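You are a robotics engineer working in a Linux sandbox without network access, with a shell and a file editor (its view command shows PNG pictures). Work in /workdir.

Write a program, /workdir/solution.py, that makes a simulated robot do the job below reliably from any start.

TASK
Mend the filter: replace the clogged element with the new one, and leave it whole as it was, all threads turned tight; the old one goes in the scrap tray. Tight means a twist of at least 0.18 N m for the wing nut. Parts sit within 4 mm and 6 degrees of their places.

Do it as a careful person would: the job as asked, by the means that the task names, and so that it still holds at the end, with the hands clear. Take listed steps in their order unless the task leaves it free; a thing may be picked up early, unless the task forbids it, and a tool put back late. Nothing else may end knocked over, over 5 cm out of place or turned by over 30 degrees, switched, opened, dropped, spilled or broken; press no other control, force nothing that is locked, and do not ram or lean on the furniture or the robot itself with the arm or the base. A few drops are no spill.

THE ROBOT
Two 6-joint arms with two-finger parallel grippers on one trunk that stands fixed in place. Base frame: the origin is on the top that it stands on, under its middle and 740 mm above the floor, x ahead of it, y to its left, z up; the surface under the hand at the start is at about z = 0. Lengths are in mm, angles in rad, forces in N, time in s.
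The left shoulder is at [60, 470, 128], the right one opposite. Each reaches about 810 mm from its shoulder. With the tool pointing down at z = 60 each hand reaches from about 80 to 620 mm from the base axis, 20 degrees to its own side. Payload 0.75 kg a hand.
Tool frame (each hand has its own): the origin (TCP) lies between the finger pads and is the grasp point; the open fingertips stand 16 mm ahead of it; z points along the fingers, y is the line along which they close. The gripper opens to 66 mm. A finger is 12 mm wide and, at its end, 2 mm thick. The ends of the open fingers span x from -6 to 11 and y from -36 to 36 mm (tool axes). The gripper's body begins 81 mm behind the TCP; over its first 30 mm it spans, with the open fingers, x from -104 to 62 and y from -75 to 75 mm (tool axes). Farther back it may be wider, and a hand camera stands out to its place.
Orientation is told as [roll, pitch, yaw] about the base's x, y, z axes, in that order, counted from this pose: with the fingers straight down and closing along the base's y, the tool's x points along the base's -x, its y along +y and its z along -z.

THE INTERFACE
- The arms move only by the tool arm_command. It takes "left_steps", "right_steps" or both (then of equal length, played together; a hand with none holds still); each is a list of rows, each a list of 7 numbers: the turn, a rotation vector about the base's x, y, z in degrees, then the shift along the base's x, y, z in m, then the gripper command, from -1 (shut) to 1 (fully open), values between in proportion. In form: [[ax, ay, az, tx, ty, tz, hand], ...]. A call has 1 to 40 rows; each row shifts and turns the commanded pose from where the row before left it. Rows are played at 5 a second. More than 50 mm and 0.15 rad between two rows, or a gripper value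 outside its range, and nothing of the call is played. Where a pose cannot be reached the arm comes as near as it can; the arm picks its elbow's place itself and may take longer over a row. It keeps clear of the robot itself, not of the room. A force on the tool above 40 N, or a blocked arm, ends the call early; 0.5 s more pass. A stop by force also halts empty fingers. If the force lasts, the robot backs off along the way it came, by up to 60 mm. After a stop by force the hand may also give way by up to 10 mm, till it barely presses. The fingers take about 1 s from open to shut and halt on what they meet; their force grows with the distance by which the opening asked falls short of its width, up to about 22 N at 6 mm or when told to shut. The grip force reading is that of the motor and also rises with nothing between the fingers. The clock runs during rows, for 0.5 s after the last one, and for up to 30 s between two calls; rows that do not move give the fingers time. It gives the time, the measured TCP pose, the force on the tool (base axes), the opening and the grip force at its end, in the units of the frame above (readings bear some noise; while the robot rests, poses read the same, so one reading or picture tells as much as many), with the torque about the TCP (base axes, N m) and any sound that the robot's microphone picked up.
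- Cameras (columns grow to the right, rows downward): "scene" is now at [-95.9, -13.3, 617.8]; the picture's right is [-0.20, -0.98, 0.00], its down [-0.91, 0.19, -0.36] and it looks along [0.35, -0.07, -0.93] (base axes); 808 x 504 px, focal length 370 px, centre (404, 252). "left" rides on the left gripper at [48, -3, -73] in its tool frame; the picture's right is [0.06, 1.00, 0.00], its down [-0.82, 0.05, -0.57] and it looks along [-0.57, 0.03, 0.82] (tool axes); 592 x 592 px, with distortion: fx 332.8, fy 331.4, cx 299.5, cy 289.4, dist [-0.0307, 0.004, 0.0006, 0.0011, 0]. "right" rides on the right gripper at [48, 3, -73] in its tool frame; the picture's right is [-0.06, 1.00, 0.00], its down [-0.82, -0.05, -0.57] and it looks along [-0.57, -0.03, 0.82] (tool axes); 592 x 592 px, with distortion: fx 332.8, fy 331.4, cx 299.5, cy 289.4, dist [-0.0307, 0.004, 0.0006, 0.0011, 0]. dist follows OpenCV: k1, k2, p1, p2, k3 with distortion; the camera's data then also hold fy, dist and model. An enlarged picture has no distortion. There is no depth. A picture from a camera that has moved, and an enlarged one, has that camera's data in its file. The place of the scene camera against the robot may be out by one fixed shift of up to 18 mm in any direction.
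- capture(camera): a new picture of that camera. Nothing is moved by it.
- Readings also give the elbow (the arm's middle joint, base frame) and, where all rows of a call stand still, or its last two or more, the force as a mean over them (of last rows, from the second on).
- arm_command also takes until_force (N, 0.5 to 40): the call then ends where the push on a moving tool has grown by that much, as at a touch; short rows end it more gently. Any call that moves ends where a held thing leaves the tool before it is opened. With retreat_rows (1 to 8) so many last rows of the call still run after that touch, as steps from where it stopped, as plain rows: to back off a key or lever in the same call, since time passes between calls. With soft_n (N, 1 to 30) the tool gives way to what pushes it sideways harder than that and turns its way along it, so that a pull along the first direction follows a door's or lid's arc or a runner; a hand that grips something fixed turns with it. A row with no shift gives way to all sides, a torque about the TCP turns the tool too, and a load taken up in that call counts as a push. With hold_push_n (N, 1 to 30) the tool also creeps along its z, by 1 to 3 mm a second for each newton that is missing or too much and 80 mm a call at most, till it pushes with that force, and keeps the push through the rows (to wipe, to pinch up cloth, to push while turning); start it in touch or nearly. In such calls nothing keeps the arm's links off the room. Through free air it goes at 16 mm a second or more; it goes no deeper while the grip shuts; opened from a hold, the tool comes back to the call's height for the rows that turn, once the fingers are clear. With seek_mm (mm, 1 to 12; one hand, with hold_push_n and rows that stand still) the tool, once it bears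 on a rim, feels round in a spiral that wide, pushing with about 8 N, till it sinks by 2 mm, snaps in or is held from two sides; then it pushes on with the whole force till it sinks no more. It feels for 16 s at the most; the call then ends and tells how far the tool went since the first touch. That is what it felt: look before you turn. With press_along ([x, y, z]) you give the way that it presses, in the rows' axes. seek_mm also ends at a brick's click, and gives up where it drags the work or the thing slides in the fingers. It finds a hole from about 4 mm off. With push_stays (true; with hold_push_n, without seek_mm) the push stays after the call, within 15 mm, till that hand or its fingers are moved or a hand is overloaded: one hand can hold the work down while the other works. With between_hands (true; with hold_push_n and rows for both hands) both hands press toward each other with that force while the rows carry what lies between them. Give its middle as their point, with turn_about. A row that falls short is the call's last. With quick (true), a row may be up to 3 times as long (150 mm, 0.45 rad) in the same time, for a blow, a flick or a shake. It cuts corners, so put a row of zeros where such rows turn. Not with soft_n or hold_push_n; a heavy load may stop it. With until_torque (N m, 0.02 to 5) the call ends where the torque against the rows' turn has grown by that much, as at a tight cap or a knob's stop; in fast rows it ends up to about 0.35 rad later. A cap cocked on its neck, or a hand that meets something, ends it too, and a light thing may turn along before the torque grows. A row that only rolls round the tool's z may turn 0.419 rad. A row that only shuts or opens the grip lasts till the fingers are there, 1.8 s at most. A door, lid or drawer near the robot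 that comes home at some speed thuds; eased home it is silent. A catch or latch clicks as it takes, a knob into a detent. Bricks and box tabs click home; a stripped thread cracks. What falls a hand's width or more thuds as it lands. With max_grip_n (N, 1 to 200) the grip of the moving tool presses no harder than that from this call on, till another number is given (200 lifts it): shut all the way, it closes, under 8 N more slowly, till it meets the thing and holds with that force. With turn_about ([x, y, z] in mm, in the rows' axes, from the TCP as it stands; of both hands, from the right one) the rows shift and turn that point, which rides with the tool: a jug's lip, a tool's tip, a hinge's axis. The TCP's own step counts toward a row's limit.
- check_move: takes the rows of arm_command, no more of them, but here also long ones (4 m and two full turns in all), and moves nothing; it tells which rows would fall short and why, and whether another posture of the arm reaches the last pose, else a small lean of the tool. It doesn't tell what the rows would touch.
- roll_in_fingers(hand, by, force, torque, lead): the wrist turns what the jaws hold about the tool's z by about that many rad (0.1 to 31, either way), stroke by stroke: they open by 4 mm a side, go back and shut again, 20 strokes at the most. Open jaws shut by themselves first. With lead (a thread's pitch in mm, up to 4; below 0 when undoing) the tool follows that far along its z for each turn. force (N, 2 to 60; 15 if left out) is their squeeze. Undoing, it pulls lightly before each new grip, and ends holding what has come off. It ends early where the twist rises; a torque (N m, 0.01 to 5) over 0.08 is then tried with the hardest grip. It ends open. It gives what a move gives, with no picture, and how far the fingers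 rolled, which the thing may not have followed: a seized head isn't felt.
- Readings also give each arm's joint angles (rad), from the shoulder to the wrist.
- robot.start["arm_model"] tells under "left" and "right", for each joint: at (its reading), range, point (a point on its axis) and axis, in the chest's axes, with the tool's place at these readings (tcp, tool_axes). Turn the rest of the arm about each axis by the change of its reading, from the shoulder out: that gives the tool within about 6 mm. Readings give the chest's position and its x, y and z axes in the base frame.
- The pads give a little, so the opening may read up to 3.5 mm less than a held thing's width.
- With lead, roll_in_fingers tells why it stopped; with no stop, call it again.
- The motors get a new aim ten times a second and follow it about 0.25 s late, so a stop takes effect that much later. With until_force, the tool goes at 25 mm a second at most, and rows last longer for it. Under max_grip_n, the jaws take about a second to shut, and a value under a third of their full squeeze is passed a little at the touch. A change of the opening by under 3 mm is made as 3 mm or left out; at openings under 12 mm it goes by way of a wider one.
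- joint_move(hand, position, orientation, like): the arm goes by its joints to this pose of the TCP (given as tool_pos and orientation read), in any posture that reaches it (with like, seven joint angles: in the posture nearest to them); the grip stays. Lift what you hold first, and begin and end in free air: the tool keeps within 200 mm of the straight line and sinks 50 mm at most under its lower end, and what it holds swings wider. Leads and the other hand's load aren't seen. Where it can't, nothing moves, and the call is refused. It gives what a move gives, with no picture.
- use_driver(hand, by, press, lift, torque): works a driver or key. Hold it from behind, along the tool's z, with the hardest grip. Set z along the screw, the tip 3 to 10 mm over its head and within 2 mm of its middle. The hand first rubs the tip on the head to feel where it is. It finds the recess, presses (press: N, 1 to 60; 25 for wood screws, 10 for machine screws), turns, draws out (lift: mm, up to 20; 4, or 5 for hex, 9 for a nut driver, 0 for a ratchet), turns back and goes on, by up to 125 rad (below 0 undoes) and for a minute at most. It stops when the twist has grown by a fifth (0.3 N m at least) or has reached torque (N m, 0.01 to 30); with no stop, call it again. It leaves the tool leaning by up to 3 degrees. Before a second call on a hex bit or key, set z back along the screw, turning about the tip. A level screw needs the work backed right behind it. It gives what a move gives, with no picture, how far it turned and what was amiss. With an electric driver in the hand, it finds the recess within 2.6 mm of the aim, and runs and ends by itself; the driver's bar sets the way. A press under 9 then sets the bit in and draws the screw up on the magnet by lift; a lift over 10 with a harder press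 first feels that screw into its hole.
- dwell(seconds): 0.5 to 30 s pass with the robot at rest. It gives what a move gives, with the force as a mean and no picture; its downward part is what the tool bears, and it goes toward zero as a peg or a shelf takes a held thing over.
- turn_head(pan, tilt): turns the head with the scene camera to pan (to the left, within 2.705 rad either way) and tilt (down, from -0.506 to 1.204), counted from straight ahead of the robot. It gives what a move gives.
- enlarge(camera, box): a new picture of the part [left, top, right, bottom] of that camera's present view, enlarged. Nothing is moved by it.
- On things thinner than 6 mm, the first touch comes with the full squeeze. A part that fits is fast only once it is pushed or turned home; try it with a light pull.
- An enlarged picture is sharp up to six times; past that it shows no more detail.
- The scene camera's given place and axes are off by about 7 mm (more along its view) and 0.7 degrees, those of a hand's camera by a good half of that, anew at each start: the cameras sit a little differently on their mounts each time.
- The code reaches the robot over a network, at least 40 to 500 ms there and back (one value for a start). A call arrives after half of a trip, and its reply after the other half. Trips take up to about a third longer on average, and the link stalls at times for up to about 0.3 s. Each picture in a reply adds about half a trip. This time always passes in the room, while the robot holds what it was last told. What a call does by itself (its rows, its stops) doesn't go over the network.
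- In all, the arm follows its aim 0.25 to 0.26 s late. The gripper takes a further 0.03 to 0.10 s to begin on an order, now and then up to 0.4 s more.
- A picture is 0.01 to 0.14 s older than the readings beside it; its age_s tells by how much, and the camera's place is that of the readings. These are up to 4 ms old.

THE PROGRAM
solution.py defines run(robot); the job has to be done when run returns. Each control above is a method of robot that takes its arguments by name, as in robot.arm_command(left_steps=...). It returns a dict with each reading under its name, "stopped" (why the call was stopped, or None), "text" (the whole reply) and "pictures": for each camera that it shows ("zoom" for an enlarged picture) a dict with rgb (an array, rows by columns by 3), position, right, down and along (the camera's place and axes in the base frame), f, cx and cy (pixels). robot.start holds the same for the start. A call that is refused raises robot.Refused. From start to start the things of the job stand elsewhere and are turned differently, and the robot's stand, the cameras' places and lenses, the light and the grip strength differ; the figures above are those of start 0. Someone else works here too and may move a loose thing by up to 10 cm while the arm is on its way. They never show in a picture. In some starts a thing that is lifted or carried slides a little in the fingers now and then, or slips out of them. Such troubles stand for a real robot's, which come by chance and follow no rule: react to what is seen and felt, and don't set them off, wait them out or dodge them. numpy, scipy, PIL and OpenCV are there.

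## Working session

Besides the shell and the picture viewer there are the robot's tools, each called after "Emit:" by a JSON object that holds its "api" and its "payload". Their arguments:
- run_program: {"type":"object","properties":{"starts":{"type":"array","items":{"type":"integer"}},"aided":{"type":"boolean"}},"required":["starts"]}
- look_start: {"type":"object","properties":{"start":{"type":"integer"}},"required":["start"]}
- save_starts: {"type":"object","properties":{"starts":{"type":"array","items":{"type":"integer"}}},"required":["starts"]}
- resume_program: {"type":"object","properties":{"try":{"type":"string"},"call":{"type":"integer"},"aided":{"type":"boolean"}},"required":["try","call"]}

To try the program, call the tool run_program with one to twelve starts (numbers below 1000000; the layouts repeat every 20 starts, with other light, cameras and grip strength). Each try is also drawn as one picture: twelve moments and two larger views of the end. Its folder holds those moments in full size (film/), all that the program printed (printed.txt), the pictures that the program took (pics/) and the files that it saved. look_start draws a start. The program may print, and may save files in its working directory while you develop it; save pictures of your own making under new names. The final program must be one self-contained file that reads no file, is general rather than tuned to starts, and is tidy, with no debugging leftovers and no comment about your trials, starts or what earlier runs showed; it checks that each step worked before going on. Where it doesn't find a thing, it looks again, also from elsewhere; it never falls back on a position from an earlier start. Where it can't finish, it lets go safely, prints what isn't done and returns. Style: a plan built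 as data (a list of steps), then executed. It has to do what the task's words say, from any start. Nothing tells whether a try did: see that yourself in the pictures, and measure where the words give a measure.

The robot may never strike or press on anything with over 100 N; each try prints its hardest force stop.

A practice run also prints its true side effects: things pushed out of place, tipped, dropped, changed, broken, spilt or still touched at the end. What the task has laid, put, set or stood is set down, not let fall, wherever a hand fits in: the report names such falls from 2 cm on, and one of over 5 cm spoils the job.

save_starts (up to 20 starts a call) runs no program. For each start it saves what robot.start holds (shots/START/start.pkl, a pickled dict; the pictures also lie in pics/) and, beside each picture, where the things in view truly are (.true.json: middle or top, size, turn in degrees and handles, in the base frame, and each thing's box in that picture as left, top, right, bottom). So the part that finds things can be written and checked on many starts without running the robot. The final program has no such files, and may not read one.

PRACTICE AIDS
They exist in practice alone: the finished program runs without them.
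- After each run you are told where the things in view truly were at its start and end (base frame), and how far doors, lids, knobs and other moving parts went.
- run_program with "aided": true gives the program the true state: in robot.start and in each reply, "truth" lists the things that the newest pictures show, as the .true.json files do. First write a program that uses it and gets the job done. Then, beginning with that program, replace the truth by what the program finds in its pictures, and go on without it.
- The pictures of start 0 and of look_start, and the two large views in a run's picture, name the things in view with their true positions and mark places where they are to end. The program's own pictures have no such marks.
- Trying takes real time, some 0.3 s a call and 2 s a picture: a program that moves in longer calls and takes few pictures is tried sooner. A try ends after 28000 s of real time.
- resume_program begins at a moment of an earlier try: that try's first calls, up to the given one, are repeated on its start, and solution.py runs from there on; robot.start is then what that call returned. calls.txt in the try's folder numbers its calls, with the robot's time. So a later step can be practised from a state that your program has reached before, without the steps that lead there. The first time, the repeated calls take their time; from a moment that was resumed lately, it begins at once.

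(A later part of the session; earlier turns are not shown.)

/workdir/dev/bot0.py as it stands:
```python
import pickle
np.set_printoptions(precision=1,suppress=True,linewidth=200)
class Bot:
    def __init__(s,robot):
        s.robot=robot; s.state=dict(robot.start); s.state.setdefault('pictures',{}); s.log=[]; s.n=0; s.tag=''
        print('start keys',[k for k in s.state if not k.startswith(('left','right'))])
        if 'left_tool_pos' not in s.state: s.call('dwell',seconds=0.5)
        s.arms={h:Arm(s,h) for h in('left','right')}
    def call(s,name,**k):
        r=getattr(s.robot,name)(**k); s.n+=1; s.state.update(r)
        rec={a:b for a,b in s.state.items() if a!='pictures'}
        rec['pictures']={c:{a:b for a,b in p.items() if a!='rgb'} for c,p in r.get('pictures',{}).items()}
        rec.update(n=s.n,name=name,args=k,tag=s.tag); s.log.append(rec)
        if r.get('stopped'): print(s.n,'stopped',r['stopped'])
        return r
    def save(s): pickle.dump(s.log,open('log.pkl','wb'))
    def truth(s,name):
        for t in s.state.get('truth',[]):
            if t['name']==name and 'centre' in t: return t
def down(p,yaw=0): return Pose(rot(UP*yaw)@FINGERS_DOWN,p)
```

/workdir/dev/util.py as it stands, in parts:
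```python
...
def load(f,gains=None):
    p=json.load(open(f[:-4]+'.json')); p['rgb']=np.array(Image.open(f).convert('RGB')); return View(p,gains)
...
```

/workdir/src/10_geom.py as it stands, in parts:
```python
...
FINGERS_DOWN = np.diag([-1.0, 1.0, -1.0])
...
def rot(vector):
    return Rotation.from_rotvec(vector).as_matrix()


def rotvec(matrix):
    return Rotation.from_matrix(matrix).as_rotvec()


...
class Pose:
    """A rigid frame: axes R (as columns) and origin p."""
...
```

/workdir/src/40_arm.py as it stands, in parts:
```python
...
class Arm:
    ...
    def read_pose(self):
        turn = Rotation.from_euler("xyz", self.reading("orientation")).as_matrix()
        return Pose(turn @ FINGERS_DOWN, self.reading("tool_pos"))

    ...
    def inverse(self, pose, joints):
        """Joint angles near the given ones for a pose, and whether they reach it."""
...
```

Emit:
{"api": "run_program", "payload": {"starts": [7], "aided": true}}

```text
start 7: the program ran to its end; ended at 281 s after 122 calls; force stops 0; side effects: df nut is still touched; picture: runs/010_start7/film.png
truly, at the start (base frame, mm): new element middle [81.0, -256.0, 33.0], turned 36.0 degrees; filter cover middle [200.0, 0.0, 110.0], turned -90.0 degrees; wing nut middle [200.0, 0.0, 156.0], turned -90.0 degrees; scrap tray top [200.0, 270.0, 4.0], turned -90.0 degrees; diesel filter leaflet middle [390.0, -93.0, 133.0], turned -79.0 degrees; scrap tray middle [200.0, 270.0, 15.0], turned -90.0 degrees
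truly, at the end (base frame, mm): new element middle [81.0, -256.0, 33.0], turned 36.0 degrees; filter cover middle [200.0, 1.0, 110.0], turned 179.0 degrees; wing nut middle [204.0, -2.0, 182.0], turned -91.0 degrees; scrap tray top [200.0, 270.0, 4.0], turned -90.0 degrees; diesel filter leaflet middle [390.0, -93.0, 133.0], turned -79.0 degrees; scrap tray middle [200.0, 270.0, 15.0], turned -90.0 degrees; spray can middle [510.0, 560.0, 100.0], turned -90.0 degrees
UT 8 ([200.0, 0.0, 161.0], -17.0, 0, [149.0, 173.0]) rise 0.0
85 r [200.4  -0.4 156.3] yaw -90 F [2.7 7.  0. ] M [0.02, 0.15, 0.12] o 37.6 33.7
86 r [200.   -4.1 155.9] yaw 90 F [-3.5 -8.5 -2.7] M [0.01, -0.45, -0.13] o 36.8 32.6
87 r [200.   -4.3 155.9] yaw 90 F [ -4.1 -15.6 -12.2] M [0.16, -0.18, -0.11] o 36.8 33.0
88 loc [ 0. -2.] 0.64 0.74 fix [-1.46, 1.49, -2.25] [ 4.3 -5.9 -2.1] at [  0.2  -3.7 155.7] tilt [-1.3 -5.8]
NUT 9 ([200.0, 0.0, 162.0], 160.0, 0, [150.0, 173.0]) rise 0.0
93 r [200.3  -0.7 156.1] yaw -90 F [0.3 8.5 0.9] M [-0.16, -0.11, 0.01] o 36.8 32.6
94 r [201.5   0.4 160.9] yaw 90 F [-4.3 -4.6 -6.3] M [0.28, -0.3, -0.2] o 33.0 33.1
95 r [201.5   0.5 160.9] yaw 90 F [ -4.5  -6.8 -15.1] M [0.36, -0.37, -0.15] o 33.0 33.1
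96 loc [ 0. -4.] 0.44 0.68 fix [-2.2, 1.48, -2.17] [ 4.4 -4.1 -2.9] at [  1.6   2.3 160.1] tilt [-2.2 -4.7]
NUT 10 ([200.0, 0.0, 162.0], -140.0, 0, [150.0, 174.0]) rise 0.0
101 r [200.6   0.  157.4] yaw -90 F [2.6 4.7 0.3] M [0.1, 0.02, 0.04] o 32.3 33.3
102 stopped stopped in row 6 (right hand): the held thing left the tool; the commanded pose is now the measured one
102 r [201.7   0.  158.8] yaw -48 F [ 1.9  2.5 -0.4] M [-0.2, 0.0, -0.12] o 17.4 33.2
103 r [201.8   0.  158.8] yaw -48 F [ -3.   -8.1 -12.8] M [0.38, -0.22, 0.13] o 17.4 32.8
104 loc [ 0. -8.] 0.41 0.72 fix [-0.57, 0.53, -1.59] [ 3.7 -6.4 -1.6] at [  1.1  -2.3 160.1] tilt [-0.2  0.7]
NUT 11 ([200.0, 0.0, 162.0], -81.0, 0, [150.0, 174.0]) rise 0.0
109 r [199.7   0.9 160.1] yaw -90 F [-1.6 -6.9  0.9] M [0.11, 0.07, -0.01] o 17.0 33.0
110 r [200.   -2.3 159.4] yaw 90 F [ -3.3 -14.5   1.4] M [0.1, -0.04, -0.1] o 16.6 33.0
111 r [200.   -2.2 159.3] yaw 90 F [ -4.2 -16.   -4.4] M [0.16, -0.07, -0.06] o 16.6 33.2
112 loc [-6.  8.] 0.52 0.79 fix [-1.28, 1.38, -2.19] [ 4.4 -6.5 -1.5] at [  0.7  -2.3 159.4] tilt [-2.6 -6.7]
NUT 12 ([200.0, 0.0, 163.0], 89.0, 0, [151.0, 174.0]) rise -0.1
117 r [200.6  -1.7 169.3] yaw -90 F [ 0.3  8.3 -0.3] M [-0.09, 0.07, -0.07] o 16.6 32.7
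118 r [200.8  -0.2 169.9] yaw 90 F [-3.2  0.  -2. ] M [0.15, -0.23, -0.14] o 16.6 32.9
119 r [203.7  -1.7 177.3] yaw 90 F [-2.2 -7.8  0.3] M [-0.07, 0.04, -0.02] o 16.6 33.0
120 loc [0. 0.] 0.64 0.76 fix [-1.28, 1.59, -2.03] [ 4.7 -6.5 -2.1] at [  4.   -1.7 176.7] tilt [-2.4 -2.7]
NUT 13 ([203.0, -1.0, 171.0], -91.0, 0, [159.0, 183.0]) rise 7.4
122 loc [0. 0.] 0.65 0.72 fix [-1.32, 1.48, -2.09] [ 4.5 -6.5 -1.8] at [  5.3  -2.  188.4] tilt [-2.4 -3.1]
([204.0, -2.0, 182.0], -91.0, 0, [170.0, 194.0])
```

```bash
cd /workdir; R=$(ls -d runs/* | tail -1); sed -n '4,22p' $R/printed.txt | cut -c1-150; grep NUT $R/printed.txt
```

```text
7 loc [-12.   2.] 0.66 0.82 fix [-1.35, -0.22, -1.74] [ 3.4 -5.1 -2.3] at [ -1.2  -0.7 195.7] tilt [ 0.2 -3.5]
9 loc [2. 2.] 0.71 0.75 fix [-1.18, -0.16, -1.65] [ 3.1 -5.1 -2.7] at [ -0.6   1.4 150.2] tilt [-0.5 -0.7]
11 r [199.5   0.5 162.8] yaw -90 F [0.6 3.9 0.1] M [-0.07, -0.02, 0.09] o 16.6 33.0
12 r [199.6   0.4 163.7] yaw 90 F [-3.2 -6.1 -7.2] M [0.19, -0.09, -0.1] o 16.6 32.7
13 r [199.6   0.5 163.7] yaw 90 F [ -5.   -7.8 -10.8] M [0.32, -0.18, -0.04] o 16.6 32.9
14 loc [-10.   6.] 0.48 0.79 fix [-1.64, 1.35, -2.04] [ 4.1 -5.6 -1.9] at [  0.6  -0.  164.5] tilt [-2.7 -3. ]
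NUT 0 ([200.0, 0.0, 156.0], 89.0, 0, [145.0, 168.0]) rise 0.0
19 loc [-4.  6.] 0.59 0.66 fix [-1.49, -0.13, -1.8] [ 3.2 -4.8 -2.8] at [ -1.1  -0.8 151.2] tilt [ 0.8 -1.5]
21 r [199.6   1.4 165.4] yaw -90 F [-0.4  4.1  0. ] M [-0.02, 0.11, -0.11] o 16.6 32.9
22 r [200.1  -0.1 166. ] yaw 90 F [-0.3  2.4  0.7] M [-0.01, -0.05, -0.1] o 16.6 32.5
23 r [200.1   0.  166. ] yaw 90 F [ -4.4 -10.  -14.4] M [0.25, -0.13, -0.04] o 16.6 33.0
24 loc [-10.   4.] 0.53 0.78 fix [-1.64, 1.42, -2.06] [ 3.8 -5.4 -2. ] at [  0.7  -0.6 166.8] tilt [-3.5 -2.6]
NUT 1 ([200.0, 0.0, 157.0], -91.0, 0, [145.0, 169.0]) rise 0.0
29 r [199.1  -1.4 151.3] yaw -90 F [2.4 6.6 1.1] M [0.02, 0.01, 0.07] o 32.3 33.0
30 r [200.2   1.  152.9] yaw 90 F [ 0.6  1.6 -4.7] M [0.31, -0.16, -0.14] o 32.3 33.6
31 r [200.2   1.2 152.9] yaw 90 F [ 0.1 -2.  -8.7] M [0.35, -0.17, -0.01] o 32.3 32.8
32 loc [ 0. -2.] 0.54 0.77 fix [-2.0, 1.55, -2.18] [ 4.4 -4.5 -2.6] at [  0.8   2.1 152.3] tilt [-1.4 -4.5]
NUT 2 ([200.0, 0.0, 157.0], 39.0, 0, [146.0, 169.0]) rise 0.0
37 r [201.2  -0.8 153.7] yaw -90 F [ 0.6  8.8 -0.7] M [-0.02, 0.06, -0.09] o 32.5 33.3
NUT 0 ([200.0, 0.0, 156.0], 89.0, 0, [145.0, 168.0]) rise 0.0
NUT 1 ([200.0, 0.0, 157.0], -91.0, 0, [145.0, 169.0]) rise 0.0
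NUT 2 ([200.0, 0.0, 157.0], 39.0, 0, [146.0, 169.0]) rise 0.0
NUT 3 ([200.0, 0.0, 158.0], -141.0, 0, [146.0, 170.0]) rise 0.1
NUT 4 ([200.0, 0.0, 159.0], 39.0, 0, [147.0, 171.0]) rise -0.1
NUT 5 ([200.0, 0.0, 159.0], -142.0, 0, [148.0, 171.0]) rise 0.0
NUT 6 ([200.0, 0.0, 160.0], -7.0, 0, [148.0, 172.0]) rise 0.1
NUT 7 ([200.0, 0.0, 160.0], 169.0, 0, [149.0, 172.0]) rise 0.0
NUT 8 ([200.0, 0.0, 161.0], -17.0, 0, [149.0, 173.0]) rise 0.0
NUT 9 ([200.0, 0.0, 162.0], 160.0, 0, [150.0, 173.0]) rise 0.0
NUT 10 ([200.0, 0.0, 162.0], -140.0, 0, [150.0, 174.0]) rise 0.0
NUT 11 ([200.0, 0.0, 162.0], -81.0, 0, [150.0, 174.0]) rise 0.0
NUT 12 ([200.0, 0.0, 163.0], 89.0, 0, [151.0, 174.0]) rise -0.1
NUT 13 ([203.0, -1.0, 171.0], -91.0, 0, [159.0, 183.0]) rise 7.4
```

```bash
cd /workdir && cat > dev/an4.py <<'E'
for f in ('src/10_geom.py','src/30_vision.py','src/40_arm.py','dev/bot0.py','dev/util.py'): exec(open(f).read())
class R: pass
run,s,h,n0,n1=sys.argv[1],int(sys.argv[2]),sys.argv[3],int(sys.argv[4]),int(sys.argv[5])
r=R(); r.start=pickle.load(open(f'shots/{s}/start.pkl','rb')); b=Bot(r); a=b.arms[h]
c=Pose(FINGERS_DOWN,a.read_pose.p); qp=a.joints
np.set_printoptions(precision=1)
f=lambda v:' '.join('%5d'%x for x in np.round(v*1000))
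for rec in pickle.load(open(f'runs/{run}/log.pkl','rb')):
    if h+'_steps' not in rec['args']: continue
    for row in rec['args'][h+'_steps']: c=Pose(rot(np.radians(row[:3]))@c.R,c.p+np.array(row[3:6])*1000)
    b.state.update(rec); q=a.joints; qc,ok=a.inverse(c,q)
    if n0<=rec['n']<=n1: print(rec['n'],len(rec['args'][h+'_steps']),'z',a.read_pose.p[2],'c-m',c.p-a.read_pose.p,np.degrees(rotvec(c.R@a.read_pose.R.T)),'lead',f(qc-q),'dq',f(q-qp),[l[:90] for l in rec['text'].split('\n') if ':' not in l[:22] and l])
    qp=q
E
python3 dev/an4.py 010_start7 7 right 0 30 | sed 's/  */ /g'
```

```text
start keys ['stopped', 'text', 't', 'chest position', 'chest axes', 'head pan, tilt', 'pictures', 'arm_model']
2 17 z 253.5 c-m [-0.3 1.3 -2.1] [ 0.9 -0.3 0.3] lead 2 -8 15 0 -24 -3 dq 191 -498 811 21 -327 -1370 ["right joints allow a turn about the tool's z of: [3.316, -2.618]"]
4 10 z 219.0 c-m [-1.6 4.5 3.1] [ 1.4 -0.8 -0.4] lead 9 -5 -2 -7 -20 14 dq 40 783 -926 -17 161 38 ["right joints allow a turn about the tool's z of: [3.316, -2.618]"]
6 33 z 198.0 c-m [-1.3 3.1 -1.3] [ 1. -0.2 -0.4] lead 4 -6 14 1 -26 12 dq 21 -2 75 -17 -63 3122 ["right joints allow a turn about the tool's z of: [0.175, -5.76]"]
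8 10 z 152.9 c-m [ 3.7 0.4 10. ] [ 1.9 -0.6 -0.4] lead -7 -24 6 -1 -17 0 dq -11 -36 210 26 -214 -2 ["right joints allow a turn about the tool's z of: [0.175, -5.76]"]
10 4 z 162.9 c-m [ 4.7 2.7 15.7] [ 2.8 -0.8 -1. ] lead -7 -25 -10 -1 -15 11 dq 1 -15 -9 -7 14 1 ["right joints allow a turn about the tool's z of: [0.175, -5.76]"]
11 6 z 165.5 c-m [ 5.3 1.9 13.1] [ 2.2 -0.8 -1. ] lead -8 -21 -9 -2 -12 9 dq 1 -5 0 2 -4 2 ["right joints allow a turn about the tool's z of: [0.175, -5.76]"]
12 24 z 166.4 c-m [ 5.2 2.1 12.2] [ 2. -0.8 -0.4] lead -7 -16 -14 -4 -8 0 dq -2 37 -63 5 71 -3142 ["right joints allow a turn about the tool's z of: [3.316, -2.618]"]
13 4 z 166.4 c-m [ 5.2 2. 17.6] [ 2.7 -1.1 -0.5] lead -7 -26 -16 -4 -8 1 dq 0 10 -16 1 17 -1 ["right joints allow a turn about the tool's z of: [3.316, -2.618]"]
15 2 z 166.4 c-m [ 5.2 2. 17.6] [ 2.7 -0.9 -0.6] lead -8 -25 -17 -2 -7 2 dq 1 -1 1 -2 -1 -1 ["right joints allow a turn about the tool's z of: [3.316, -2.618]"]
16 6 z 172.1 c-m [ 5. 2.9 11.9] [ 2.8 -1.1 -0.6] lead -7 -25 1 -4 -28 3 dq -1 -1 -18 1 21 -1 ["right joints allow a turn about the tool's z of: [3.316, -2.618]"]
17 24 z 180.9 c-m [3.8 1.5 3.1] [ 0.9 -0.2 -1.3] lead -7 -2 -9 2 -6 15 dq -2 42 -99 1 91 3136 ["right joints allow a turn about the tool's z of: [0.175, -5.76]"]
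18 6 z 154.0 c-m [ 0.1 2.3 10.7] [ 2. -0.6 -0.4] lead 1 -22 1 -1 -15 9 dq 13 -77 217 -26 -211 18 ["right joints allow a turn about the tool's z of: [0.175, -5.76]"]
20 4 z 166.0 c-m [ 4.3 2.4 14.5] [ 2.7 -0.6 -0.3] lead -8 -25 -7 4 -17 -3 dq -11 -10 -23 19 13 -12 ["right joints allow a turn about the tool's z of: [0.175, -5.76]"]
21 6 z 168.2 c-m [ 5.8 1.5 12.3] [ 2.2 -0.8 -0.5] lead -9 -21 -5 -3 -15 0 dq 1 -3 -2 6 -1 -2 ["right joints allow a turn about the tool's z of: [0.175, -5.76]"]
22 24 z 168.8 c-m [ 5.3 3.2 11.7] [ 2.2 -1.2 -0.5] lead -5 -15 -14 -9 -13 3 dq -7 37 -63 14 76 -3148 ["right joints allow a turn about the tool's z of: [3.316, -2.618]"]
23 4 z 168.8 c-m [ 5.4 3.2 17.5] [ 2.7 -1.3 -0.5] lead -5 -22 -22 -8 -9 3 dq 0 8 -13 -1 13 1 ["right joints allow a turn about the tool's z of: [3.316, -2.618]"]
25 2 z 168.8 c-m [ 5.4 3.2 17.5] [ 2.7 -1.3 -0.5] lead -5 -22 -22 -8 -9 3 dq 0 0 0 0 0 0 ["right joints allow a turn about the tool's z of: [3.316, -2.618]"]
26 6 z 175.4 c-m [ 3.5 2.5 10.9] [ 2.6 -0.7 -0.5] lead -6 -23 2 1 -25 2 dq 1 1 -24 -9 17 0 ["right joints allow a turn about the tool's z of: [3.316, -2.618]"]
27 24 z 183.3 c-m [2.7 1.3 3. ] [ 0.9 -0. -1.2] lead -7 -4 -4 5 -8 15 dq 1 33 -82 -4 74 3140 ["right joints allow a turn about the tool's z of: [0.175, -5.76]"]
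28 6 z 153.2 c-m [-2.1 1.8 10.9] [ 2.2 -0.4 -0.7] lead 4 -28 10 3 -20 16 dq 17 -61 201 -28 -189 15 ["right joints allow a turn about the tool's z of: [0.175, -5.76]"]
29 6 z 153.3 c-m [-1.6 2.3 10.8] [ 1.8 -0.3 -0.6] lead 3 -20 -3 3 -9 15 dq 1 -8 12 0 -11 1 ["right joints allow a turn about the tool's z of: [0.175, -5.76]"]
30 24 z 154.9 c-m [-2.7 0. 9.2] [ 0.6 -0.4 0.3] lead 7 -14 -7 -4 9 1 dq -1 36 -64 0 60 -3135 ["right joints allow a turn about the tool's z of: [3.316, -2.618]"]
```

```bash
cd /workdir && ls -la . src dev tools runs && cat mk.sh && cat src/10_geom.py src/30_vision.py
```

```text
.:
total 64
drwxr-xr-x  9 agent agent  4096 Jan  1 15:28 .
drwxr-xr-x 22 root  root   4096 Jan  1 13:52 ..
drwxr-xr-x  2 agent agent  4096 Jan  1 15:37 dev
-rw-r--r--  1 agent agent   107 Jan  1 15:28 mk.sh
drwxr-xr-x  2 agent agent  4096 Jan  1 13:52 pics
drwxr-xr-x 13 agent agent  4096 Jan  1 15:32 runs
drwxr-xr-x 22 agent agent  4096 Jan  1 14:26 shots
-rw-r--r--  1 agent agent 23907 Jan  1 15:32 solution.py
drwxr-xr-x  2 agent agent  4096 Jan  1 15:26 src
drwxr-xr-x  3 agent agent  4096 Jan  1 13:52 start0
drwxr-xr-x  2 agent agent  4096 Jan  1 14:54 tools

dev:
total 100
drwxr-xr-x 2 agent agent 4096 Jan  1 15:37 .
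drwxr-xr-x 9 agent agent 4096 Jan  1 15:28 ..
-rw-r--r-- 1 agent agent 1015 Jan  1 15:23 an.py
-rw-r--r-- 1 agent agent 1117 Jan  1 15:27 an2.py
-rw-r--r-- 1 agent agent 1184 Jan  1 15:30 an3.py
-rw-r--r-- 1 agent agent  966 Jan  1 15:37 an4.py
-rw-r--r-- 1 agent agent  794 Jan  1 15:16 ba0.pkl
-rw-r--r-- 1 agent agent 2350 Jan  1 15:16 ba0.py
-rw-r--r-- 1 agent agent 1086 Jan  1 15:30 bot0.py
-rw-r--r-- 1 agent agent 2153 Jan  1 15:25 c1.pkl
-rw-r--r-- 1 agent agent  743 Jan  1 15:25 c1.py
-rw-r--r-- 1 agent agent 2320 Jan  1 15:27 c2.pkl
-rw-r--r-- 1 agent agent 1163 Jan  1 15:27 c2.py
-rw-r--r-- 1 agent agent  695 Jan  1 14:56 e1.py
-rw-r--r-- 1 agent agent 1104 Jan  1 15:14 e2.py
-rw-r--r-- 1 agent agent  505 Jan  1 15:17 e3.py
-rw-r--r-- 1 agent agent 1182 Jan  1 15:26 e4.py
-rw-r--r-- 1 agent agent  770 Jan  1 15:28 e5.py
-rw-r--r-- 1 agent agent  329 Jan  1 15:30 e6.py
-rw-r--r-- 1 agent agent 1039 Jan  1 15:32 e7.py
-rw-r--r-- 1 agent agent 2851 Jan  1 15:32 hand0.py
-rw-r--r-- 1 agent agent 1059 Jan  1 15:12 kin.py
-rw-r--r-- 1 agent agent 2833 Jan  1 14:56 lib0.py
-rw-r--r-- 1 agent agent 2215 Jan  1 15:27 models0.py
-rw-r--r-- 1 agent agent 3739 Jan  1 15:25 util.py

runs:
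total 52
drwxr-xr-x 13 agent agent 4096 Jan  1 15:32 .
drwxr-xr-x  9 agent agent 4096 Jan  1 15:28 ..
drwxr-xr-x  4 agent agent 4096 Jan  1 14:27 002_start2
drwxr-xr-x  4 agent agent 4096 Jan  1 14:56 003_start5
drwxr-xr-x  4 agent agent 4096 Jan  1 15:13 004_start8
drwxr-xr-x  4 agent agent 4096 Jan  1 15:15 005_start8
drwxr-xr-x  4 agent agent 4096 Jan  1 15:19 006_start5
drwxr-xr-x  4 agent agent 4096 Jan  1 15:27 007_start7
drwxr-xr-x  4 agent agent 4096 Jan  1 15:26 007_start8
drwxr-xr-x  4 agent agent 4096 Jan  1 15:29 008_start7
drwxr-xr-x  4 agent agent 4096 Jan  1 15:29 008_start8
drwxr-xr-x  4 agent agent 4096 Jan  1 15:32 009_start7
drwxr-xr-x  4 agent agent 4096 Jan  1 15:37 010_start7

src:
total 32
drwxr-xr-x 2 agent agent  4096 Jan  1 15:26 .
drwxr-xr-x 9 agent agent  4096 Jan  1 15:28 ..
-rw-r--r-- 1 agent agent  1743 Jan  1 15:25 10_geom.py
-rw-r--r-- 1 agent agent 10440 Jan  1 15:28 30_vision.py
-rw-r--r-- 1 agent agent  4533 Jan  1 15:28 40_arm.py

tools:
total 12
drwxr-xr-x 2 agent agent 4096 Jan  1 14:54 .
drwxr-xr-x 9 agent agent 4096 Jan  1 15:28 ..
-rw-r--r-- 1 agent agent  551 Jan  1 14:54 mont.py
cat src/10_geom.py src/30_vision.py src/40_arm.py dev/bot0.py dev/models0.py dev/hand0.py $1 > solution.py
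import cv2
import numpy as np
from scipy.spatial.transform import Rotation

UP = np.array([0.0, 0.0, 1.0])
FINGERS_DOWN = np.diag([-1.0, 1.0, -1.0])


# ---------------------------------------------------------------- geometry

def rot(vector):
    return Rotation.from_rotvec(vector).as_matrix()


def rotvec(matrix):
    return Rotation.from_matrix(matrix).as_rotvec()


def unit(vector):
    return np.asarray(vector, float) / np.linalg.norm(vector)


def wrap(angle, period=2 * np.pi):
    return (angle + period / 2) % period - period / 2


def swing(a, b):
    """The smallest turn that lays direction a on direction b."""
    axis = np.cross(a, b)
    size = np.linalg.norm(axis)
    return rot(axis / size * np.arctan2(size, np.dot(a, b))) if size > 1e-9 else np.eye(3)


class Pose:
    """A rigid frame: axes R (as columns) and origin p."""

    def __init__(self, R=np.eye(3), p=(0, 0, 0)):
        self.R, self.p = np.array(R, float), np.array(p, float)

    def __matmul__(self, other):
        return Pose(self.R @ other.R, self.R @ other.p + self.p)

    def __call__(self, points):
        return np.asarray(points, float) @ self.R.T + self.p

    @property
    def inv(self):
        return Pose(self.R.T, -self.R.T @ self.p)

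    @property
    def z(self):
        return self.R[:, 2]

    @property
    def tilt(self):
        return np.degrees(np.arccos(np.clip(self.R[2, 2], -1, 1)))

    @property
    def yaw(self):
        return np.arctan2(self.R[1, 0], self.R[0, 0])

    def shifted(self, shift):
        return Pose(self.R, self.p + shift)

    def turned(self, turn, about):
        return Pose(turn @ self.R, turn @ (self.p - about) + about)


def standing(place, yaw=0.0):
    return Pose(rot(UP * yaw), place)


# ---------------------------------------------------------------- pictures

TABLE_GREEN = np.array([80.0, 117.0, 91.0])


def ramp(value, low, high):
    return np.clip((value - low) / (high - low), 0, 1)


def shade(rgb, colour):
    """How much white-balanced pixels look like a colour, from 0 to 1."""
    r, g, b = np.moveaxis(rgb + 5.0, -1, 0)
    top = np.maximum(np.maximum(r, g), b)
    if colour == "green":
        return ramp(g / r, 1.12, 1.32) * ramp(g / b, 1.0, 1.14) * ramp(g, 18, 34)
    if colour == "blue":
        return ramp(b / r, 1.2, 1.55) * ramp(b / g, 0.95, 1.15) * ramp(b, 20, 40)
    if colour == "yellow":
        return ramp(g / b, 1.2, 1.6) * ramp(r / g, 0.85, 1.0) * ramp(r / g, 2.1, 1.7) * ramp(r, 25, 50)
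    if colour == "red":
        return ramp(r / g, 1.7, 2.3) * ramp(g / b, 1.7, 1.3) * ramp(r, 30, 60)
    if colour == "light":
        return ramp(np.minimum(np.minimum(r, g), b) / top, 0.7, 0.84) * ramp(top, 65, 115)
    if colour == "dark":
        return ramp(top, 120, 85) * (1 - shade(rgb, "green")) * (1 - shade(rgb, "blue")) * (1 - shade(rgb, "yellow"))
    if colour == "black":
        return ramp(top, 55, 32)
    if colour == "paint":
        return np.maximum(shade(rgb, "blue"), 0.6 * shade(rgb, "light"))
    raise ValueError(colour)


def white_balance(rgb):
    """Gains that give the table its usual green; None if too little of it shows."""
    pixels = cv2.blur(rgb, (5, 5))[::4, ::4].reshape(-1, 3).astype(float)
    r, g, b = pixels.T
    table = pixels[(g > 1.18 * r) & (g > 1.03 * b) & (g > 45)]
    if len(table) < 0.04 * len(pixels):
        return None
    lit = table[table[:, 1] >= np.percentile(table[:, 1], 30)]
    return TABLE_GREEN / np.median(lit, axis=0)


class View:
    """A picture with its camera."""

    def __init__(self, picture, gains=None):
        rgb = np.asarray(picture["rgb"])
        self.f = picture["f"]
        self.centre = np.array([picture["cx"], picture["cy"]]) - 0.5
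        if picture.get("dist") is not None:
            lens = np.array([[self.f, 0, self.centre[0]], [0, picture["fy"], self.centre[1]], [0, 0, 1]])
            ideal = lens.copy()
            ideal[1, 1] = self.f
            rgb = cv2.undistort(rgb, lens, np.array(picture["dist"], float), None, ideal)
        if gains is None:
            gains = white_balance(rgb)
        self.gains = np.ones(3) if gains is None else gains
        self.rgb = (cv2.GaussianBlur(rgb.astype(np.float32), (0, 0), 0.7) * self.gains).astype(np.float32)
        self.size = np.array(rgb.shape[1::-1])
        axes = np.array([picture["right"], picture["down"], picture["along"]]).T
        self.camera = Pose(Rotation.from_matrix(axes).as_matrix(), picture["position"])

    def project(self, points):
        local = self.camera.inv(points)
        return self.centre + self.f * local[..., :2] / np.maximum(local[..., 2:], 5.0)

    def rays(self, pixels):
        flat = (np.asarray(pixels, float) - self.centre) / self.f
        return np.concatenate([flat, np.ones_like(flat[..., :1])], axis=-1) @ self.camera.R.T

    def at_height(self, pixels, z):
        rays = self.rays(pixels)
        return self.camera.p + rays * (z - self.camera.p[2]) / rays[..., 2:]

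    def shows(self, pixels, margin=0):
        return np.all((pixels >= margin) & (pixels <= self.size - 1 - margin), axis=-1)

    def sample(self, pixels):
        pixels = pixels.astype(np.float32)
        return cv2.remap(self.rgb, pixels[..., 0], pixels[..., 1], cv2.INTER_LINEAR, borderMode=cv2.BORDER_REPLICATE)


# ---------------------------------------------------------------- fitting shapes to pictures

def paint(view, bodies):
    """Draws bodies, given as (solids, pose), far to near. Returns the picture of solid numbers and the outlines."""
    drawn = []
    for number, (solids, pose) in enumerate(bodies):
        for solid in solids:
            world = pose(solid.points)
            if view.camera.inv(world)[:, 2].min() < 8:
                continue
            pixels = view.project(world)
            hull = cv2.convexHull(pixels.astype(np.float32), returnPoints=False)[:, 0]
            drawn.append((number, solid, hull, pixels[hull]))
    labels = np.full(view.size[::-1], -1, np.int32)
    for label, (_, _, _, outline) in enumerate(drawn):
        cv2.fillConvexPoly(labels, np.round(np.clip(outline, -8000, 8000) * 8).astype(np.int32), label, shift=3)
    return labels, drawn


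def outline_points(view, bodies, own, spacing=3.0):
    """Points on the visible colour borders of body number own: places on it, outward normals, colours."""
    labels, drawn = paint(view, bodies)
    colours = np.array([solid.colour for _, solid, _, _ in drawn] + [""])
    found = []
    for label, (number, solid, hull, outline) in enumerate(drawn):
        if number != own or not solid.weight:
            continue
        sides = np.roll(outline, -1, axis=0) - outline
        lengths = np.linalg.norm(sides, axis=1) + 1e-9
        ends = np.cumsum(lengths)
        marks = np.arange(spacing / 2, ends[-1], max(spacing, ends[-1] / 250))
        side = np.searchsorted(ends, marks)
        share = (1 - (ends[side] - marks) / lengths[side])[:, None]
        places = solid.points[hull[side]] * (1 - share) + solid.points[np.roll(hull, -1)[side]] * share
        normals = sides[side, ::-1] * [1, -1] / lengths[side, None]
        pixels = view.project(bodies[own][1](places))
        keep = view.shows(pixels, 6)
        places, normals, pixels = places[keep], normals[keep], pixels[keep]
        inner, outer = (labels[tuple(np.round(pixels + k * normals).astype(int).T[::-1])] for k in (-1.5, 3.5))
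        keep = (inner == label) & (outer < label) & (colours[outer] != solid.colour)
        if keep.any():
            found.append((solid, places[keep], normals[keep]))
    return found


def find_borders(view, pixels, normals, colour, reach):
    """Along each normal, the offset in pixels at which the colour ends, and how clearly it does."""
    steps = np.arange(-reach - 4, reach + 5)
    profile = view.sample(pixels[:, None] + steps[:, None] * normals[:, None])
    member = shade(profile, colour)
    middle = np.arange(4, len(steps) - 4)
    drop = sum(member[:, middle - k] - member[:, middle + k] for k in (1, 2, 3)) / 3
    change = np.linalg.norm(profile[:, middle - 1] - profile[:, middle + 1], axis=2)
    change /= change.max(axis=1, keepdims=True) + 1e-6
    best = np.argmax(drop * (0.7 + 0.3 * change) - 0.25 * (steps[middle] / reach) ** 2, axis=1)
    rows = np.arange(len(pixels))
    window = profile[rows[:, None], best[:, None] + np.arange(1, 8)]
    contrast = window[:, 0] - window[:, -1]
    inside = np.einsum("nkc,nc->nk", window - window[:, -1:], contrast) / (np.sum(contrast ** 2, 1)[:, None] + 1e-6)
    return steps[middle][best] + np.clip(inside.sum(axis=1) - 3.5, -2, 2), drop[rows, best]


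def fit(view, bodies, own, slack, pivot=(0, 0, 0), reaches=(14, 9, 6, 4, 3, 3)):
    """Moves body number own onto its borders in the picture.

    slack: how far it may be off, as (shift x, y, z in mm, turn x, y, z in degrees) about the pivot on it.
    Returns its pose and the share of its outline that the picture bears out.
    """
    bodies = list(bodies)
    solids, first = bodies[own]
    pose, share = first, 0.0
    stiffness = 1 / (np.array(slack, float) * np.repeat([1, np.pi / 180], 3)) ** 2
    for reach in reaches:
        bodies[own] = (solids, pose)
        groups = outline_points(view, bodies, own)
        if sum(len(places) for _, places, _ in groups) < 12:
            return pose, 0.0
        columns = []
        for solid, places, normals in groups:
            pixels = view.project(pose(places))
            offset, clear = find_borders(view, pixels, normals, solid.colour, reach)
            columns.append((places, normals, pixels + offset[:, None] * normals,
                            ramp(clear, 0.2, 0.5), np.full(len(places), solid.weight)))
        places, normals, targets, clear, weight = map(np.concatenate, zip(*columns))
        for _ in range(4):
            world, centre = pose(places), pose(pivot)
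            local = view.camera.inv(world)
            miss = np.sum((targets - view.project(world)) * normals, axis=1)
            pull = np.column_stack([normals, -np.sum(normals * local[:, :2], axis=1) / local[:, 2]])
            pull = (pull * view.f / local[:, 2:]) @ view.camera.R.T
            jacobian = np.hstack([pull, np.cross(world - centre, pull)])
            trust = 0.3 * weight * clear / (1 + (miss / (reach / 4)) ** 2) / max(1.0, reach / 4) ** 2
            moved = np.r_[centre - first(pivot), rotvec(pose.R @ first.R.T)]
            step = np.linalg.solve((jacobian.T * trust) @ jacobian + np.diag(stiffness),
                                   (jacobian.T * trust) @ miss - stiffness * moved)
            pose = pose.turned(rot(step[3:]), centre).shifted(step[:3])
        share = np.sum(weight * clear * (np.abs(miss) < 1.5)) / np.sum(weight)
    return pose, share


def sweep(view, bodies, own, radius):
    """Slides a body's outline over the picture. Returns the best shift in pixels and its score from 0 to 1."""
    groups = outline_points(view, bodies, own, spacing=6.0)
    if not groups:
        return np.zeros(2), 0.0
    scale, span = 2, int(radius / 2) + 1
    small = cv2.GaussianBlur(cv2.resize(view.rgb, None, fx=1 / scale, fy=1 / scale, interpolation=cv2.INTER_AREA), (0, 0), 0.6)
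    border, maps = span + 3, {}
    score, total = np.zeros((2 * span + 1, 2 * span + 1), np.float32), 0.0
    for solid, places, normals in groups:
        if solid.colour not in maps:
            maps[solid.colour] = np.pad(cv2.GaussianBlur(shade(small, solid.colour), (0, 0), 1.0), border)
        pixels = view.project(bodies[own][1](places)) / scale
        for sign in (1, -1):
            for u, v in np.round(pixels - sign * 2 * normals).astype(int) + border:
                score += sign * solid.weight * maps[solid.colour][v - span:v + span + 1, u - span:u + span + 1]
        total += solid.weight * len(places)
    v, u = np.unravel_index(np.argmax(score), score.shape)
    return scale * np.array([u - span, v - span], float), score[v, u] / total


def slid(view, pose, pivot, shift):
    """The pose moved across the line of sight, so that its pivot shifts by so many pixels."""
    depth = view.camera.inv(pose(pivot))[2]
    return pose.shifted(view.camera.R[:, :2] @ shift * depth / view.f)
```

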